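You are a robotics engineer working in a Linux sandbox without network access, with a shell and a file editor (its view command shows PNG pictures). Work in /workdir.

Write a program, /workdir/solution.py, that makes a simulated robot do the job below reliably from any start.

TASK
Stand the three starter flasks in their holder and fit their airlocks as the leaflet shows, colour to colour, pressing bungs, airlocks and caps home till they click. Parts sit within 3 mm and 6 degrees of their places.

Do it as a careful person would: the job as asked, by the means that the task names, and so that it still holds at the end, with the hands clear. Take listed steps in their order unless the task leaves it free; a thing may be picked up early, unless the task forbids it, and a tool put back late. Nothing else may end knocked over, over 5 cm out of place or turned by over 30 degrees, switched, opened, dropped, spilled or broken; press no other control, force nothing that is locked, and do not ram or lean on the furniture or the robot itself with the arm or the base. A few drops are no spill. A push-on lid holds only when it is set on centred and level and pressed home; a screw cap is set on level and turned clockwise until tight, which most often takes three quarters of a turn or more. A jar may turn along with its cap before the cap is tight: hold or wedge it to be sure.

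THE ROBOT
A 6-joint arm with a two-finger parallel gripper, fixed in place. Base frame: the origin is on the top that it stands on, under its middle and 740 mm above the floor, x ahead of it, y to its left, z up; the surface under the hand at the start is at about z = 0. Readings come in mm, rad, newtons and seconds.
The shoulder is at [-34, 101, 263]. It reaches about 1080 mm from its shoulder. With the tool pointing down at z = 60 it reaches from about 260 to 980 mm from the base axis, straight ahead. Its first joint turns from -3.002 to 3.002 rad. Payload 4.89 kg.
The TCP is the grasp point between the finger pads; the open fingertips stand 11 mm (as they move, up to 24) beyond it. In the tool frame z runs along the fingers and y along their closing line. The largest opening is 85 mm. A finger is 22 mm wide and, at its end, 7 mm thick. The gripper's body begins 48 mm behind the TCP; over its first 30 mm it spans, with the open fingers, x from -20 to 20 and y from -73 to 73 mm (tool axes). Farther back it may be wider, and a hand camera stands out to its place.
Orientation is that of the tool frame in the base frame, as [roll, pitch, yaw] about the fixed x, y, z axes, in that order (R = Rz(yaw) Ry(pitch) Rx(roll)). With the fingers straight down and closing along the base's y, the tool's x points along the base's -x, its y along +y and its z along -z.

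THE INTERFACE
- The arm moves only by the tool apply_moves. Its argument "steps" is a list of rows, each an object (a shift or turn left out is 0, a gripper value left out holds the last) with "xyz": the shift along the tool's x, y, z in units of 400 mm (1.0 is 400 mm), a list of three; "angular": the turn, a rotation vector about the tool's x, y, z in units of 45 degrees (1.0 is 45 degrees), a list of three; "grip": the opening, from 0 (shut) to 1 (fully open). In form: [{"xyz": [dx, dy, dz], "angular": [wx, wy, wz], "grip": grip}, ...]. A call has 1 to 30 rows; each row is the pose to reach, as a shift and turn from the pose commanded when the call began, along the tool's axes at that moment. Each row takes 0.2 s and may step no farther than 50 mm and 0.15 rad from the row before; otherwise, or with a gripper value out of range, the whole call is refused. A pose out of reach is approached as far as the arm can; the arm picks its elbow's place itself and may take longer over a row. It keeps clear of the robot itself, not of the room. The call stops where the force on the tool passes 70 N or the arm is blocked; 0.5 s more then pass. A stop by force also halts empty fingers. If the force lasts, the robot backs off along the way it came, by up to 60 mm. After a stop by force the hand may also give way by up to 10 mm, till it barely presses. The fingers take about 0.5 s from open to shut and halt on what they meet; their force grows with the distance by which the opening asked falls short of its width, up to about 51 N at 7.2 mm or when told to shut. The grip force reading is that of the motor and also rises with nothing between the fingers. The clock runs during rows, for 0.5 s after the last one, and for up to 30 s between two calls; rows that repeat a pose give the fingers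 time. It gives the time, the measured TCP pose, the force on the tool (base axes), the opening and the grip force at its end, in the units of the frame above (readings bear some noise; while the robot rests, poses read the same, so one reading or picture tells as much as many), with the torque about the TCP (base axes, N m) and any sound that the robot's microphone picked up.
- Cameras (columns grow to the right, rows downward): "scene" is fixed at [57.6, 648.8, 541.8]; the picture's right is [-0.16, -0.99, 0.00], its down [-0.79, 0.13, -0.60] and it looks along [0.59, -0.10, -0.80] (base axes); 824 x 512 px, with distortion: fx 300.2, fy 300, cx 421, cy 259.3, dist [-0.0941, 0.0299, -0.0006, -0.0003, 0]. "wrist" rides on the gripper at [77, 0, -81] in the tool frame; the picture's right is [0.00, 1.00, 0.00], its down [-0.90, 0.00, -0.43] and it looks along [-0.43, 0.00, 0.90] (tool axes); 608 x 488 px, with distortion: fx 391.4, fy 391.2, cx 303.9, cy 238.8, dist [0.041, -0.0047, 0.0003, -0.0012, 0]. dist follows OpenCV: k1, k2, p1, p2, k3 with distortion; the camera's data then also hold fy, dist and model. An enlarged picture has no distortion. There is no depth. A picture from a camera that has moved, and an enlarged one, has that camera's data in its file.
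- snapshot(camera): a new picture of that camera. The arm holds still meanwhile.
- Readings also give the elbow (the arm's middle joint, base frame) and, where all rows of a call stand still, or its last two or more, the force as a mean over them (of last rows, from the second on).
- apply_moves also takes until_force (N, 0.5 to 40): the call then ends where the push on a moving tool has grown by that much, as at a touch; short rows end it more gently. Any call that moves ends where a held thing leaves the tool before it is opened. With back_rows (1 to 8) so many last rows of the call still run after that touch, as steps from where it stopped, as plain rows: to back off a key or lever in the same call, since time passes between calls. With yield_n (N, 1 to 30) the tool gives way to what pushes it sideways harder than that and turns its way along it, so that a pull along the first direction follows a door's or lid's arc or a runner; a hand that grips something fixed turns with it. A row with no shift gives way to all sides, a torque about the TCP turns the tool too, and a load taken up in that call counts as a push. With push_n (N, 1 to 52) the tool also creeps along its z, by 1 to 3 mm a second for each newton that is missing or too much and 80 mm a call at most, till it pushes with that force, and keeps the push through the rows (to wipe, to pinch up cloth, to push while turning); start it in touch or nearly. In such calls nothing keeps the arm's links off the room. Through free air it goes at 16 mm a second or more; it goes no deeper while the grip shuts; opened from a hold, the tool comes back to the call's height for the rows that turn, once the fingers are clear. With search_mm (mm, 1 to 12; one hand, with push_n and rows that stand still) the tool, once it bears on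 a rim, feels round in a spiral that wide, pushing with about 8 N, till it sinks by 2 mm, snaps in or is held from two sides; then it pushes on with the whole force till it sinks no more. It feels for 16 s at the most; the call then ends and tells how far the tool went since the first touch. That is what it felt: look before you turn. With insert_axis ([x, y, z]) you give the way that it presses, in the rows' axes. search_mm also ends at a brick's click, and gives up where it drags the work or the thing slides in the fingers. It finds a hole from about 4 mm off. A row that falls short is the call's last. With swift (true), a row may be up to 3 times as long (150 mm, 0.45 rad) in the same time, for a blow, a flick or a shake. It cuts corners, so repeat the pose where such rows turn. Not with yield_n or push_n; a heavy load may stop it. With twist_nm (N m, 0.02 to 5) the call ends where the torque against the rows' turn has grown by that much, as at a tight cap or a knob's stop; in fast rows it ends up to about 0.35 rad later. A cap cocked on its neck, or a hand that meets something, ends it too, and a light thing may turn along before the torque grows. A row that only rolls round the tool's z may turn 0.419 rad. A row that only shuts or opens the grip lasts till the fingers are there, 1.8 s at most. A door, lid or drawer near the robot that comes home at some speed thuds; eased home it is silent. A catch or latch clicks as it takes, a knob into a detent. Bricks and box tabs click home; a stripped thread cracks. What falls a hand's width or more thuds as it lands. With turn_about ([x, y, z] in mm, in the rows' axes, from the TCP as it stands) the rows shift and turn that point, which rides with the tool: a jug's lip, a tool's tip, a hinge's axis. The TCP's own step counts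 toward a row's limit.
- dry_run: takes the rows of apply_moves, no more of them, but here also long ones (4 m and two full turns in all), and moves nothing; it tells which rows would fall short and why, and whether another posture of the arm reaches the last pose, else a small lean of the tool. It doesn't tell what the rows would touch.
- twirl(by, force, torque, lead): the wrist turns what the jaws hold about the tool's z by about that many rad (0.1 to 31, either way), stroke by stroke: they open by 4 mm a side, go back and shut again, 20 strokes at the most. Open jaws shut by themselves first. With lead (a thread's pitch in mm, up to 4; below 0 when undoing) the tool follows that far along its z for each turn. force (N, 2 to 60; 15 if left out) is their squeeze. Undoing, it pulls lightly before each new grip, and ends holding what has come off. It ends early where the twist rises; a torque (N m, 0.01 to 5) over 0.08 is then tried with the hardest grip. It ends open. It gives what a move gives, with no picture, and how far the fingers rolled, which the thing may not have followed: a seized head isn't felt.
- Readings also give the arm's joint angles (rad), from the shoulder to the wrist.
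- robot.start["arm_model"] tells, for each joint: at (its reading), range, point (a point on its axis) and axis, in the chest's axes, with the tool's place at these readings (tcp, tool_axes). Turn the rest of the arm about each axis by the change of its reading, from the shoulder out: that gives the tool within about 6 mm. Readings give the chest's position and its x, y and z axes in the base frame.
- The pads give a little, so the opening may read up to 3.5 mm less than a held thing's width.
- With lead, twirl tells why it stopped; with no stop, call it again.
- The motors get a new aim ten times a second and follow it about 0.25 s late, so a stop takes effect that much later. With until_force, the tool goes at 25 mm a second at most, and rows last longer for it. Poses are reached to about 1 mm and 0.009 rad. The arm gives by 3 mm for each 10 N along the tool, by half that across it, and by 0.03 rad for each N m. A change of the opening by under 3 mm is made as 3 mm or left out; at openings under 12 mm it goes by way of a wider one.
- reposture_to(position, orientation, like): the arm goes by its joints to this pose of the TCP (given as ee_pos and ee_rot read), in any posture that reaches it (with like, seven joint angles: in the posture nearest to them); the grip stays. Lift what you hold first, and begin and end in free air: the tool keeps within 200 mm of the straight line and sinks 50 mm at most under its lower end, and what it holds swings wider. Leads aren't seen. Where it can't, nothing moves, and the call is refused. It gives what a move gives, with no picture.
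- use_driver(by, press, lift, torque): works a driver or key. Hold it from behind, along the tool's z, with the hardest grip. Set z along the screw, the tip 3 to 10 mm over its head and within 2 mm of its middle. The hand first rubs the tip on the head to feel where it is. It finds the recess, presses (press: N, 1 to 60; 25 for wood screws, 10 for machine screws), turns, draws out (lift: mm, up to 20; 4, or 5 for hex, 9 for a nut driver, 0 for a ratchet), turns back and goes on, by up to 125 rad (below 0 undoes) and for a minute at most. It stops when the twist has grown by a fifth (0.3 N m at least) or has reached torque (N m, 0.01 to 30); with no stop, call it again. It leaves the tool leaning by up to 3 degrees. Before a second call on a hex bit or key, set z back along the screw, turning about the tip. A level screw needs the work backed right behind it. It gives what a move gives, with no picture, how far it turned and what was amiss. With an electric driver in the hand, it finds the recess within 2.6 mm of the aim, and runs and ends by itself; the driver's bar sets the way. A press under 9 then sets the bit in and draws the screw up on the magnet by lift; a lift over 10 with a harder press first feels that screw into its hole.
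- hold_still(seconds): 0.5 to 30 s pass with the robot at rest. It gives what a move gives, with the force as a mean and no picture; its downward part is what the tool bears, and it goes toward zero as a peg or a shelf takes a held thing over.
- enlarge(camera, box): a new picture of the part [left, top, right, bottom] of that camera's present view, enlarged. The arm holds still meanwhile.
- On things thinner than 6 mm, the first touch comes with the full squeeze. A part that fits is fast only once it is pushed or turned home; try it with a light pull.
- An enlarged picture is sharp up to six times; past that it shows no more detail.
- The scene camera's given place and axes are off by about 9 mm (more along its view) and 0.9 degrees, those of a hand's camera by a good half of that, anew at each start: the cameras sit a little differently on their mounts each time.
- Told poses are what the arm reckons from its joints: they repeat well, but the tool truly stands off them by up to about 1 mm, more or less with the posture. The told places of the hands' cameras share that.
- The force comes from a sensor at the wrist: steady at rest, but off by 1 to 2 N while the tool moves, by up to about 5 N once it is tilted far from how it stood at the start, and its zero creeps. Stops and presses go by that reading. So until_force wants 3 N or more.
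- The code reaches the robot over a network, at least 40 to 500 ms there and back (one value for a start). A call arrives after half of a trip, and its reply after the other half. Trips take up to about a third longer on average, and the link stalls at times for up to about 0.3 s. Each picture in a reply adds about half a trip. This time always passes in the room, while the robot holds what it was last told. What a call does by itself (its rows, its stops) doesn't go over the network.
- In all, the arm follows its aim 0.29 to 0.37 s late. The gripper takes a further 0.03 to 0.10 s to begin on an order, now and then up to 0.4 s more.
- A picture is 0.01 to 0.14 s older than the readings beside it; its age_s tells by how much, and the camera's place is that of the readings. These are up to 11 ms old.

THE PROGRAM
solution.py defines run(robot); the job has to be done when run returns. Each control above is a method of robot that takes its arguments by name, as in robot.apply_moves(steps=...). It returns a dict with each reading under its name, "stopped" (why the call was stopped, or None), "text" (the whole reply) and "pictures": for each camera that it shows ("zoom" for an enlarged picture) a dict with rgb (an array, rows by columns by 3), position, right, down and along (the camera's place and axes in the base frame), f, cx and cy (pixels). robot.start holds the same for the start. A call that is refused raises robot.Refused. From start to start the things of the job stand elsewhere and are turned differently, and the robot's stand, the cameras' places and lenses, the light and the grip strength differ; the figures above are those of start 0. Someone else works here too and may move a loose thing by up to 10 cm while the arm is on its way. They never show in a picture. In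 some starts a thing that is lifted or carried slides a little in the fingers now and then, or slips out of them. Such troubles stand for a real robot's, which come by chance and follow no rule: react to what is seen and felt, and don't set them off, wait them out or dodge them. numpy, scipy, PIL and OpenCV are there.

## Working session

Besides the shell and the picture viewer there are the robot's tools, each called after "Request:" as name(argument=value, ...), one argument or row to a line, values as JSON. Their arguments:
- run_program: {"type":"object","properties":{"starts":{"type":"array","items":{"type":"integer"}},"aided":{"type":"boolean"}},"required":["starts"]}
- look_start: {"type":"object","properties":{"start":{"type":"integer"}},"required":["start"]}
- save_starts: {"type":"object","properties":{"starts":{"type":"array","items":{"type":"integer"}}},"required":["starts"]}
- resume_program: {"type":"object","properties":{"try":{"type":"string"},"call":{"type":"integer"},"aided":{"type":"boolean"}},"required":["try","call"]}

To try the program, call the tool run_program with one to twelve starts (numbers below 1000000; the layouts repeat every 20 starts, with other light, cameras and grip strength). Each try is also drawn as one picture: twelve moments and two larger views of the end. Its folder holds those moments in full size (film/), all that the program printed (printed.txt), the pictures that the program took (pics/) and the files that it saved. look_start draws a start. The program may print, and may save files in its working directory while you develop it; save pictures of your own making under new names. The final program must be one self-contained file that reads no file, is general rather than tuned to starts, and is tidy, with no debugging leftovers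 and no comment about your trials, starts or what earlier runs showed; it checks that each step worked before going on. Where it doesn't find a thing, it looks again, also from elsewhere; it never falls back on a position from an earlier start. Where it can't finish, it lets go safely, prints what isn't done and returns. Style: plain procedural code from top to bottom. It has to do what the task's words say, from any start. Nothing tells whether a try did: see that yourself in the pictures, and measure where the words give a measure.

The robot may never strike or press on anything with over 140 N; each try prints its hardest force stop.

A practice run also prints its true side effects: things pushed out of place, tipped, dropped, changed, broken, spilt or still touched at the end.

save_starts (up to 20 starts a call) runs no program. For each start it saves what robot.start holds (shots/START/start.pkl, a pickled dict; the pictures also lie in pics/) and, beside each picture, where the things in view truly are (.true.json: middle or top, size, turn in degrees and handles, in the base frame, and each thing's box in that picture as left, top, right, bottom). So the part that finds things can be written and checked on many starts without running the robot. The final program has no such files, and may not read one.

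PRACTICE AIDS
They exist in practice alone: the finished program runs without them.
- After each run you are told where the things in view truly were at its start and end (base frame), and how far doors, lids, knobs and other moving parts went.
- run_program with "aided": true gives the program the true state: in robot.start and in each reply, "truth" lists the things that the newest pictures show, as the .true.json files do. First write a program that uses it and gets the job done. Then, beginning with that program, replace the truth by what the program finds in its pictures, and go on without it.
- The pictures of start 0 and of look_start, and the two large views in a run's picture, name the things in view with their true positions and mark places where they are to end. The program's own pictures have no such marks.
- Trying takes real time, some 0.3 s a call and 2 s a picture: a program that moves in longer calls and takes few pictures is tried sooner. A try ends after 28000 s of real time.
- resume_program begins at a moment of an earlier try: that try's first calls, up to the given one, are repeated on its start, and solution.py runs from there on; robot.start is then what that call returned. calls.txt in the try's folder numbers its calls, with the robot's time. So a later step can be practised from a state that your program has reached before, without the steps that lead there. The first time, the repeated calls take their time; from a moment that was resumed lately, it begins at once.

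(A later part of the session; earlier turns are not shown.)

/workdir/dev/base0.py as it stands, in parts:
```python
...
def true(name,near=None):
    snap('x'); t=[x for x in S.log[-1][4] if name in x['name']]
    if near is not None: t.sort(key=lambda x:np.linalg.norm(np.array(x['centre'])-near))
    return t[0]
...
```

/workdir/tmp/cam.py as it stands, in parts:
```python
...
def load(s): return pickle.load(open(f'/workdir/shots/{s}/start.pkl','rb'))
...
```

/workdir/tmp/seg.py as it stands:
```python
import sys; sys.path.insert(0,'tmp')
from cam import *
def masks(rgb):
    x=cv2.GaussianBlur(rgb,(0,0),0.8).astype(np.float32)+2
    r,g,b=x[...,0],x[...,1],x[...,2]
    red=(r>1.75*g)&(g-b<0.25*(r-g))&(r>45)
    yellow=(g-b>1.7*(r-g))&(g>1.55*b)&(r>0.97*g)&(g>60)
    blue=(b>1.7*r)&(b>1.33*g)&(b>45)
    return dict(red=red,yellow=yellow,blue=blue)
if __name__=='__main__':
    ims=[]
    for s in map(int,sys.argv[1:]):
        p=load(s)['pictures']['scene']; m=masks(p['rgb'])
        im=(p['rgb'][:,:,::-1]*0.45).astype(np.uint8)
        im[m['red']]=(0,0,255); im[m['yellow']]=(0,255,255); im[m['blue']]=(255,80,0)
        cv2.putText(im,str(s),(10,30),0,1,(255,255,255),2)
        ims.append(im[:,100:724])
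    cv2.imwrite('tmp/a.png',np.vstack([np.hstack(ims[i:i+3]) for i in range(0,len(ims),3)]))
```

```bash
cd /workdir; ls; ls dev tmp; cat dev/base0.py; cat tmp/cam.py; cat tmp/room.py
```

```text
dev
pics
runs
shots
solution.py
start0
tmp
dev:
base0.py
e1.py
e2.py
e3.py

tmp:
a.png
b.png
ba.py
cal8.npy
cam.py
cmp.py
col.py
holders.pkl
m0.png
m1.png
m2.png
m3.png
m4.png
mont.py
plate.py
prof.py
rect.py
room.py
seg.py
tr.py
w.py
import time, pickle
import numpy as np, cv2
from scipy.spatial.transform import Rotation as Rot
UP=np.array([0,0,1.])
class S: pass
def hand(az,t):
    ca,sa,ct,st=np.cos(az),np.sin(az),np.cos(t),np.sin(t)
    return np.array([[-ct*ca,-sa,st*ca],[-ct*sa,ca,st*sa],[-st,0,-ct]])
def note(r):
    if 'ee_pos' in r:
        S.r=r; S.p=np.array(r['ee_pos'],float); S.R=Rot.from_euler('xyz',r['ee_rot']).as_matrix()
    return r
def sync():
    S.cp,S.cR=S.p.copy(),S.R.copy()
def begin(robot):
    S.robot=robot; note(robot.start); sync(); S.az=np.arctan2(-S.R[0,1],S.R[1,1]); S.t=np.arctan2(-S.R[2,0],-S.R[2,2]); S.log=[]
def send(poses,grip=None,**kw):
    for i in range(0,len(poses),30):
        rows=[]
        for p,R in poses[i:i+30]:
            row={'xyz':(S.cR.T@(p-S.cp)/400).tolist(),'angular':(Rot.from_matrix(S.cR.T@R).as_rotvec()/(np.pi/4)).tolist()}
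            if grip is not None: row['grip']=grip/85
            rows.append(row)
        r=note(S.robot.apply_moves(steps=rows,**kw))
        S.cp,S.cR=p.copy(),R.copy()
        if r['stopped'] or 'out of reach' in r['text']:
            sync(); break
    return r
def go(p,az=None,t=None,step=45,grip=None,**kw):
    p=np.array(p,float); az=S.az if az is None else np.radians(az); t=S.t if t is None else np.radians(t)
    n=int(max(1,np.ceil(np.linalg.norm(p-S.cp)/step),np.ceil(np.hypot(az-S.az,t-S.t)/0.12)))
    off=Rot.from_matrix(S.cR@hand(S.az,S.t).T).as_rotvec()
    poses=[(S.cp+(p-S.cp)*s,Rot.from_rotvec(off*(1-s)).as_matrix()@hand(S.az+(az-S.az)*s,S.t+(t-S.t)*s)) for s in np.arange(1,n+1)/n]
    S.az,S.t=az,t
    return send(poses,grip,**kw)
def grip(w): return send([(S.cp,S.cR)],w)
def show(tag=''):
    r=S.r
    extra={k:v for k,v in r.items() if k not in ('text','time','ee_pos','ee_rot','wrist_force','torque','grip_width','grip_force','joint angles','elbow','chest position','chest axes','stops so far','pictures','truth',"joints allow a turn about the tool's z of") and v is not None and not k.startswith('stopped in')}
    print(tag,'t',r['time'],r['ee_pos'],'err',np.round(S.p-S.cp,1),np.round(Rot.from_matrix(S.R@S.cR.T).as_rotvec(),3),'F',r['wrist_force'],'T',r['torque'],'w',r['grip_width'],r['grip_force'],extra)
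def snap(tag,box=None,cam='wrist'):
    r=S.robot.snapshot(camera=cam) if box is None else S.robot.enlarge(camera=cam,box=[int(b) for b in box])
    pic=list(r['pictures'].values())[0]
    S.log.append((tag,pic,S.p.copy(),S.R.copy(),r.get('truth')))
    pickle.dump(S.log,open('log.pkl','wb'))
    return pic
CAM=np.array([77,0,-81.]); CAMR=np.array([[0,1,0],[-0.9025,0,-0.4307],[-0.4307,0,0.9025]])
def pix(P):
    v=CAMR@(S.R.T@(np.array(P,float)-S.p)-CAM)
    return np.array([304+391*v[0]/v[2],239+391*v[1]/v[2]]),v[2]
def zoom(tag,P,size):
    (u,v),d=pix(P); h=391*size/d/2
    return snap(tag,[max(0,u-h*1.24),max(0,v-h),min(608,u+h*1.24),min(488,v+h)])
def szoom(tag,P,size):
    c=S.robot.start['pictures']['scene']; v=np.array(P)-c['position']; d=v@c['along']
    x,y=v@c['right']/d,v@c['down']/d; r2=x*x+y*y; g=1+c['dist'][0]*r2+c['dist'][1]*r2*r2
    u,v=c['cx']+c['f']*x*g,c['cy']+c['f']*y*g; h=c['f']*size/d/2
    return snap(tag,[max(0,u-h*1.6),max(0,v-h),min(824,u+h*1.6),min(512,v+h)],'scene')
def view(P,dist,az,t):
    R=hand(np.radians(az),np.radians(t))
    d=R@(CAMR[2]-0.1*CAMR[1]); d/=np.linalg.norm(d)
    go(np.array(P)-d*dist-R@CAM,az,t)
def tr(name):
    t=S.log[-1][4] or []
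    print('   truth',[(x['name'],x['centre'],x['tilt'],x['foot_top_z']) for x in t if name in x['name']])
def sh(tag=''):
    r=S.r
    print(tag,r['ee_pos'],'F',r['wrist_force'],'T',r['torque'],'w',r['grip_width'],r.get('heard',''),'STOP' if r['stopped'] else '')
np.set_printoptions(suppress=True)
def true(name,near=None):
    snap('x'); t=[x for x in S.log[-1][4] if name in x['name']]
    if near is not None: t.sort(key=lambda x:np.linalg.norm(np.array(x['centre'])-near))
    return t[0]
def press(axis=UP,step=3,most=62):
    z=S.p.copy()
    for d in np.arange(step,40,step):
        go(z-axis*d); sh('  press %d'%d)
        if S.r.get('heard') or S.r['stopped'] or S.r['wrist_force'][2]>most: break
    go(S.p.copy()); sh('  relieved')
import numpy as np, cv2, pickle, json
def project(pic,P):
    P=np.asarray(P,float)-np.array(pic['position'])
    z=P@np.array(pic['along']); x=P@np.array(pic['right'])/z; y=P@np.array(pic['down'])/z
    if 'dist' in pic:
        k1,k2,p1,p2,k3=pic['dist']; r2=x*x+y*y; g=1+k1*r2+k2*r2*r2+k3*r2**3
        x,y=x*g+2*p1*x*y+p2*(r2+2*x*x), y*g+p1*(r2+2*y*y)+2*p2*x*y
    uv=np.stack([pic['cx']+pic['f']*x,pic['cy']+pic.get('fy',pic['f'])*y],-1)
    uv[z<=0]=-1e4
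    return uv
def rays(pic,uv):
    uv=np.asarray(uv,float).reshape(-1,1,2)
    K=np.array([[pic['f'],0,pic['cx']],[0,pic.get('fy',pic['f']),pic['cy']],[0,0,1]])
    n=cv2.undistortPointsIter(uv,K,np.array(pic.get('dist',np.zeros(5)),float),None,None,(3,30,1e-8)).reshape(-1,2)
    return n[:,:1]*np.array(pic['right'])+n[:,1:]*np.array(pic['down'])+np.array(pic['along'])
def onz(pic,uv,z):
    d=rays(pic,uv); p=np.array(pic['position'])
    return p+d*((z-p[2])/d[:,2:3])
def load(s): return pickle.load(open(f'/workdir/shots/{s}/start.pkl','rb'))
def truth(s):
    t={}
    for c in ('scene','wrist'):
        for th in json.load(open(f'/workdir/shots/{s}/pics/000_{c}.true.json'))['things']:
            t[(th['name'],tuple(th['centre']))]=th
    return list(t.values())
def loadpic(path):
    p=json.load(open(path.replace('.png','.json')))
    p={k:(np.array(v,float) if isinstance(v,list) else v) for k,v in p.items()}
    p['rgb']=cv2.imread(path)[:,:,::-1].copy()
    return p
import sys; sys.path.insert(0,'tmp')
from cam import *
from seg import masks
np.set_printoptions(precision=0,suppress=True,linewidth=200)
def holder(p):
    g=np.stack(np.meshgrid(np.arange(-300,1200,4.),np.arange(-900,1100,4.),indexing='ij'),-1)
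    uv=project(p,np.c_[g.reshape(-1,2),np.full(g.size//2,10.)]).reshape(*g.shape).astype(np.float32)
    m=masks(p['rgb']); k=np.hypot(*np.mgrid[-10:11,-10:11])*4
    ker=((k<28)/(k<28).sum()-((k>32)&(k<42))/((k>32)&(k<42)).sum()).astype(np.float32)
    D=[cv2.filter2D(cv2.remap(m[c].astype(np.float32),uv[...,0],uv[...,1],1),-1,ker) for c in ('red','yellow','blue')]
    best=(0,)
    for a in np.radians(np.arange(0,360,1.5)):
        d=107/4*np.array([np.cos(a),np.sin(a)])
        sh=lambda I,d: cv2.warpAffine(I,np.array([[1,0,d[1]],[0,1,d[0]]]),I.shape[::-1])
        s=sh(D[0],d)+D[1]+sh(D[2],-d); i=np.unravel_index(s.argmax(),s.shape)
        if s[i]>best[0]: best=(s[i],g[i],a)
    return best
H={}
for s in range(20):
    r=[holder(load(k)['pictures']['scene']) for k in (s,s+20,s+40) if k!=59]
    c=np.mean([x[1] for x in r],0); a=np.angle(np.sum([np.exp(1j*x[2]) for x in r])); H[s]=(c,a)
    T=sum([truth(k) for k in (s,s+20,s+40)],[])
    q=np.round(a/(np.pi/2))*np.pi/2; e=np.array([[np.cos(q),np.sin(q)],[-np.sin(q),np.cos(q)]])
    get=lambda n:[ (e@(np.array(t['centre'][:2])-c),round((t['yaw']-np.degrees(q)+90)%180-90)) for t in T if n in t['name']][:1]
    P=np.array([e@(np.array(t['centre'][:2])-c) for t in T if any(k in t['name'] for k in ('red','yellow','blue','bell'))])
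    print(s,[round(float(x[0]),1) for x in r],c,round(np.degrees(a)),'base',e@-c,'leaf',get('airlock leaflet'),'stand',get('stand'),'hop',get('hopper'),P.min(0),P.max(0))
pickle.dump(H,open('tmp/holders.pkl','wb'))
```

View /workdir/start0/pics/000_scene.png

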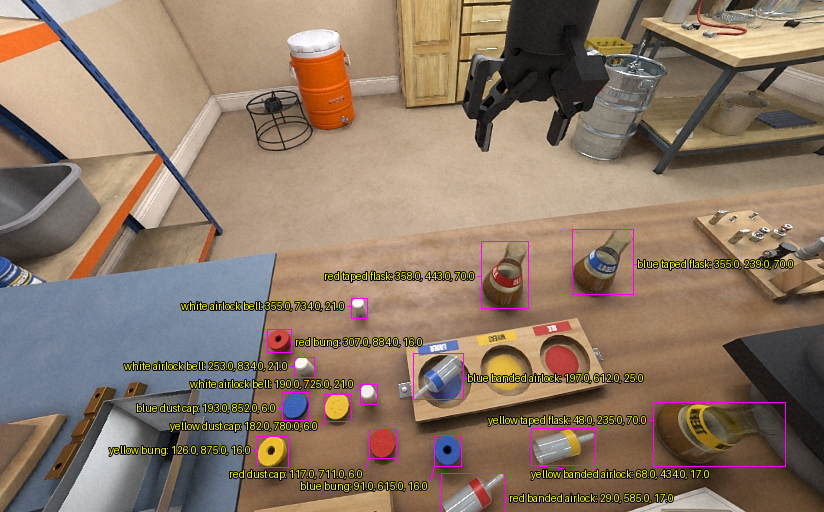

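View /workdir/start0/pics/000_wrist.png

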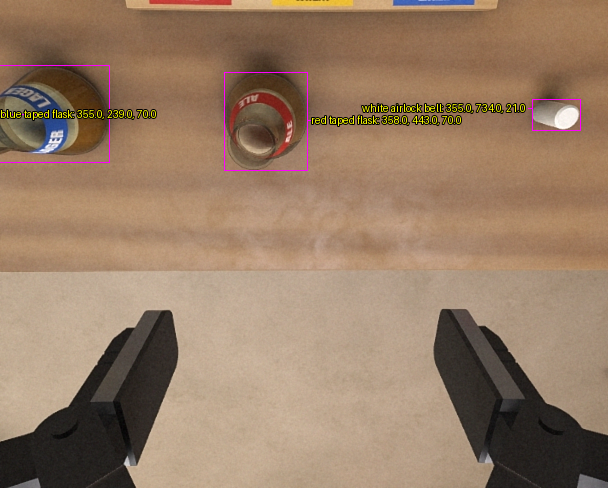

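```bash
cd /workdir; ls runs; ls runs/007_start8/pics | head -60; cat tmp/mont.py; cat tmp/ba.py; cat tmp/seg.py; python3 -c "
import json
d=json.load(open('shots/0/pics/000_scene.true.json'))
print(d.keys())
for t in d['things']: print(t)
" | cut -c1-420
```

```text
002_start1
003_start12
004_start13
007_start8
008_start8
009_start8
010_start8
011_start8
012_start8
013_start8
014_start8
015_start8
016_start8
017_start8
018_start8
019_start8
020_start12
020_start13
020_start5
021_start8
022_start8
023_start8
024_start8
025_start8
026_start8
027_start8
028_start8
029_start8
000_scene.json
000_scene.png
000_wrist.json
000_wrist.png
004_wrist.json
004_wrist.png
007_wrist.json
007_wrist.png
010_wrist.json
010_wrist.png
012_wrist.json
012_wrist.png
015_wrist.json
015_wrist.png
017_wrist.json
017_wrist.png
018_zoom.json
018_zoom.png
022_zoom.json
022_zoom.png
025_zoom.json
025_zoom.png
027_zoom.json
027_zoom.png
030_zoom.json
030_zoom.png
032_zoom.json
032_zoom.png
035_zoom.json
035_zoom.png
037_zoom.json
037_zoom.png
040_zoom.json
040_zoom.png
043_zoom.json
043_zoom.png
046_zoom.json
046_zoom.png
import pickle, numpy as np, cv2
for g in range(5):
    ims=[]
    for s in range(g*4,g*4+4):
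        d=pickle.load(open(f'shots/{s}/start.pkl','rb'))
        im=d['pictures']['scene']['rgb'][:,:,::-1].copy()
        print(s,im.shape,d['pictures']['wrist']['rgb'].shape,d['ee_pos'],d['pictures']['scene']['position'],d['pictures']['scene']['along'],d['pictures']['scene']['f'],d['pictures']['wrist']['f'])
        im=cv2.resize(im,(824,512))
        cv2.putText(im,str(s),(10,30),0,1,(0,0,255),2)
        ims.append(im)
    cv2.imwrite(f'tmp/m{g}.png',np.vstack([np.hstack(ims[:2]),np.hstack(ims[2:])]))
import sys; sys.path.insert(0,'tmp')
from cam import *
from seg import masks
from scipy.optimize import least_squares
from scipy.spatial.transform import Rotation as Rot
np.set_printoptions(precision=4,suppress=True,linewidth=200)
L=pickle.load(open(sys.argv[1] if len(sys.argv)>1 else 'runs/007_start8/log.pkl','rb'))
def fix(pic,c):
    A=np.array([pic['right'],pic['down'],pic['along']]); u,_,vt=np.linalg.svd(A); A=u@vt
    q=dict(pic); q['position']=pic['position']+c[:3]@A
    q['right'],q['down'],q['along']=Rot.from_rotvec(c[3:6]).as_matrix().T@A
    return q
obs=[]
for j,(t,p,_,_,_) in enumerate(L[:7]):
    m=masks(p['rgb'])
    for i,c in enumerate(('red','yellow','blue')):
        n,lab,st,ce=cv2.connectedComponentsWithStats(m[c].astype(np.uint8))
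        P=onz(p,ce,8)
        k=[k for k in range(1,n) if np.linalg.norm(P[k,:2]-[255,545+105*(i-1)])<30 and st[k,4]>500]
        if not k: continue
        cs=cv2.findContours((lab==k[0]).astype(np.uint8),cv2.RETR_EXTERNAL,cv2.CHAIN_APPROX_NONE)[0][0][:,0].astype(float)
        # subpixel
        x=p['rgb'].astype(np.float32); ctr=cs.mean(0); d=cs-ctr; d/=np.linalg.norm(d,axis=1)[:,None]
        s=np.arange(-4,4.01,.25); g=(cs[:,None]+d[:,None]*s[None,:,None]).astype(np.float32)
        v=cv2.remap(x,g[...,0],g[...,1],cv2.INTER_LINEAR)
        a,b=v[:,:4].mean(1),v[:,-4:].mean(1); w=((v-b[:,None])*(a-b)[:,None]).sum(2)/((a-b)**2).sum(1)[:,None]
        off=-4+np.trapezoid(w,s,axis=1)
        obs.append((j,i,(cs+d*off[:,None])[::max(1,len(cs)//60)]))
def res(x,per=False):
    out=[]
    for j,i,uv in obs:
        P=onz(fix(L[j][1],x[:6]),uv,6.2)
        c=x[6:8]+x[10]*(i-1)*np.array([np.cos(x[8]),np.sin(x[8])])
        r=np.linalg.norm(P[:,:2]-c,axis=1)-x[11]
        if per: print(j,i,P[:,:2].mean(0)-c,r.mean().round(2),r.std().round(2))
        out.append(r)
    return np.concatenate(out)
x=least_squares(res,np.r_[np.zeros(6),255,545,1.57,8,105,30],loss='soft_l1',f_scale=.3,x_scale='jac').x
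print(x[:3],np.degrees(x[3:6]),x[6:]); res(x,True)
np.save('tmp/cal8.npy',x[:6])
# triangulate corners / labels
ims=[]
for j in (1,5):
    p=fix(L[j][1],x[:6]); e=np.array([np.cos(x[8]),np.sin(x[8]),0]); f=np.array([-e[1],e[0],0])
    for z in (22,):
        g=np.stack(np.meshgrid(np.arange(-200,200,.25),np.arange(80,-90,-.25)),-1)
        P=np.r_[x[6:8],z]+g[...,:1]*e+g[...,1:]*f
        uv=project(p,P.reshape(-1,3)).reshape(*g.shape).astype(np.float32)
        im=cv2.remap(p['rgb'][:,:,::-1],uv[...,0],uv[...,1],cv2.INTER_CUBIC)
        for k in range(-200,200,10): cv2.line(im,((k+200)*4,0),((k+200)*4,680 if k%50==0 else 20),(0,255,0),1)
        for k in range(-90,80,10): cv2.line(im,(0,(80-k)*4),(1600 if k%50==0 else 20,(80-k)*4),(0,255,0),1)
        ims.append(im)
cv2.imwrite('tmp/a.png',np.vstack(ims))
def tri(lst):
    A=np.zeros((3,3));b=np.zeros(3)
    for j,uv in lst:
        p=fix(L[j][1],x[:6]); d=rays(p,[uv])[0]; d/=np.linalg.norm(d); M=np.eye(3)-np.outer(d,d); A+=M;b+=M@p['position']
    return np.linalg.solve(A,b)
print(tri([(1,(865-608,49)),(2,(1457-1216,29)),(3,(430,590-488)),(4,(1081-608,691-488))]))
print(tri([(1,(983-608,365)),(2,(1580-1216,333)),(4,(731-608,694-488)),(0,(487,193))]))
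import sys; sys.path.insert(0,'tmp')
from cam import *
def masks(rgb):
    x=cv2.GaussianBlur(rgb,(0,0),0.8).astype(np.float32)+2
    r,g,b=x[...,0],x[...,1],x[...,2]
    red=(r>1.75*g)&(g-b<0.25*(r-g))&(r>45)
    yellow=(g-b>1.7*(r-g))&(g>1.55*b)&(r>0.97*g)&(g>60)
    blue=(b>1.7*r)&(b>1.33*g)&(b>45)
    return dict(red=red,yellow=yellow,blue=blue)
if __name__=='__main__':
    ims=[]
    for s in map(int,sys.argv[1:]):
        p=load(s)['pictures']['scene']; m=masks(p['rgb'])
        im=(p['rgb'][:,:,::-1]*0.45).astype(np.uint8)
        im[m['red']]=(0,0,255); im[m['yellow']]=(0,255,255); im[m['blue']]=(255,80,0)
        cv2.putText(im,str(s),(10,30),0,1,(255,255,255),2)
        ims.append(im[:,100:724])
    cv2.imwrite('tmp/a.png',np.vstack([np.hstack(ims[i:i+3]) for i in range(0,len(ims),3)]))
dict_keys(['time_s', 'things'])
{'name': 'red taped flask', 'centre': [358.0, 443.0, 70.0], 'size': [85.0, 85.0, 140.0], 'yaw': -66.0, 'tilt': 0, 'foot_top_z': [0.0, 140.0], 'box': [481, 241, 528, 308]}
{'name': 'white airlock bell', 'centre': [355.0, 734.0, 21.0], 'size': [22.0, 21.0, 42.0], 'yaw': -94.0, 'tilt': 0, 'foot_top_z': [0.0, 42.0], 'box': [351, 298, 367, 318]}
{'name': 'yellow taped flask', 'centre': [48.0, 235.0, 70.0], 'size': [85.0, 85.0, 140.0], 'yaw': -85.0, 'tilt': 0, 'foot_top_z': [0.0, 140.0], 'box': [653, 402, 785, 466]}
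{'name': 'white airlock bell', 'centre': [190.0, 725.0, 21.0], 'size': [22.0, 21.0, 42.0], 'yaw': 113.0, 'tilt': 0, 'foot_top_z': [0.0, 42.0], 'box': [360, 384, 377, 404]}
{'name': 'blue taped flask', 'centre': [355.0, 239.0, 70.0], 'size': [85.0, 85.0, 140.0], 'yaw': -109.0, 'tilt': 0, 'foot_top_z': [0.0, 140.0], 'box': [572, 229, 633, 294]}
{'name': 'white airlock bell', 'centre': [253.0, 834.0, 21.0], 'size': [22.0, 21.0, 42.0], 'yaw': 175.0, 'tilt': 0, 'foot_top_z': [0.0, 42.0], 'box': [294, 357, 314, 377]}
{'name': 'red bung', 'centre': [307.0, 884.0, 16.0], 'size': [39.0, 39.0, 32.0], 'yaw': -151.0, 'tilt': 0, 'foot_top_z': [0.0, 32.0], 'box': [267, 329, 291, 352]}
{'name': 'red banded airlock', 'centre': [29.0, 585.0, 17.0], 'size': [34.0, 34.0, 94.0], 'yaw': -156.0, 'tilt': 90, 'foot_top_z': [0.0, 34.0], 'box': [441, 473, 505, 522]}
{'name': 'red dust cap', 'centre': [117.0, 711.0, 6.0], 'size': [41.0, 41.0, 12.0], 'yaw': 88.0, 'tilt': 0, 'foot_top_z': [0.0, 12.0], 'box': [369, 429, 396, 458]}
{'name': 'yellow bung', 'centre': [126.0, 875.0, 16.0], 'size': [39.0, 39.0, 32.0], 'yaw': -176.0, 'tilt': 0, 'foot_top_z': [0.0, 32.0], 'box': [257, 436, 288, 467]}
{'name': 'yellow banded airlock', 'centre': [68.0, 434.0, 17.0], 'size': [34.0, 34.0, 94.0], 'yaw': -171.0, 'tilt': 90, 'foot_top_z': [0.0, 34.0], 'box': [531, 428, 595, 465]}
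{'name': 'yellow dust cap', 'centre': [182.0, 780.0, 6.0], 'size': [41.0, 41.0, 12.0], 'yaw': -75.0, 'tilt': 0, 'foot_top_z': [0.0, 12.0], 'box': [324, 394, 351, 421]}
{'name': 'blue bung', 'centre': [91.0, 615.0, 16.0], 'size': [39.0, 39.0, 32.0], 'yaw': -131.0, 'tilt': 0, 'foot_top_z': [0.0, 32.0], 'box': [434, 435, 461, 466]}
{'name': 'blue banded airlock', 'centre': [197.0, 612.0, 25.0], 'size': [34.0, 34.0, 94.0], 'yaw': -57.0, 'tilt': 92, 'foot_top_z': [6.0, 45.0], 'box': [413, 353, 463, 399]}
{'name': 'blue dust cap', 'centre': [193.0, 852.0, 6.0], 'size': [41.0, 41.0, 12.0], 'yaw': 75.0, 'tilt': 0, 'foot_top_z': [0.0, 12.0], 'box': [282, 392, 309, 420]}
```

```bash
cd /workdir; python3 -c "
import cv2,glob,numpy as np
fs=sorted(glob.glob('runs/007_start8/pics/*.png'))[2:]
ims=[cv2.resize(cv2.imread(f),(486,390)) for f in fs][:16]
while len(ims)%4: ims.append(np.zeros_like(ims[0]))
cv2.imwrite('tmp/a.png',np.vstack([np.hstack(ims[i:i+4]) for i in range(0,len(ims),4)]))
fs=sorted(glob.glob('runs/022_start8/pics/*.png'))
print(fs)
ims=[cv2.resize(cv2.imread(f),(486,390)) for f in fs][-8:]
while len(ims)%4: ims.append(np.zeros_like(ims[0]))
cv2.imwrite('tmp/b.png',np.vstack([np.hstack(ims[i:i+4]) for i in range(0,len(ims),4)]))
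"
```

```text
['runs/022_start8/pics/042_zoom.png', 'runs/022_start8/pics/044_zoom.png', 'runs/022_start8/pics/046_zoom.png', 'runs/022_start8/pics/049_zoom.png', 'runs/022_start8/pics/051_zoom.png', 'runs/022_start8/pics/053_zoom.png', 'runs/022_start8/pics/054_wrist.png', 'runs/022_start8/pics/061_zoom.png']
```

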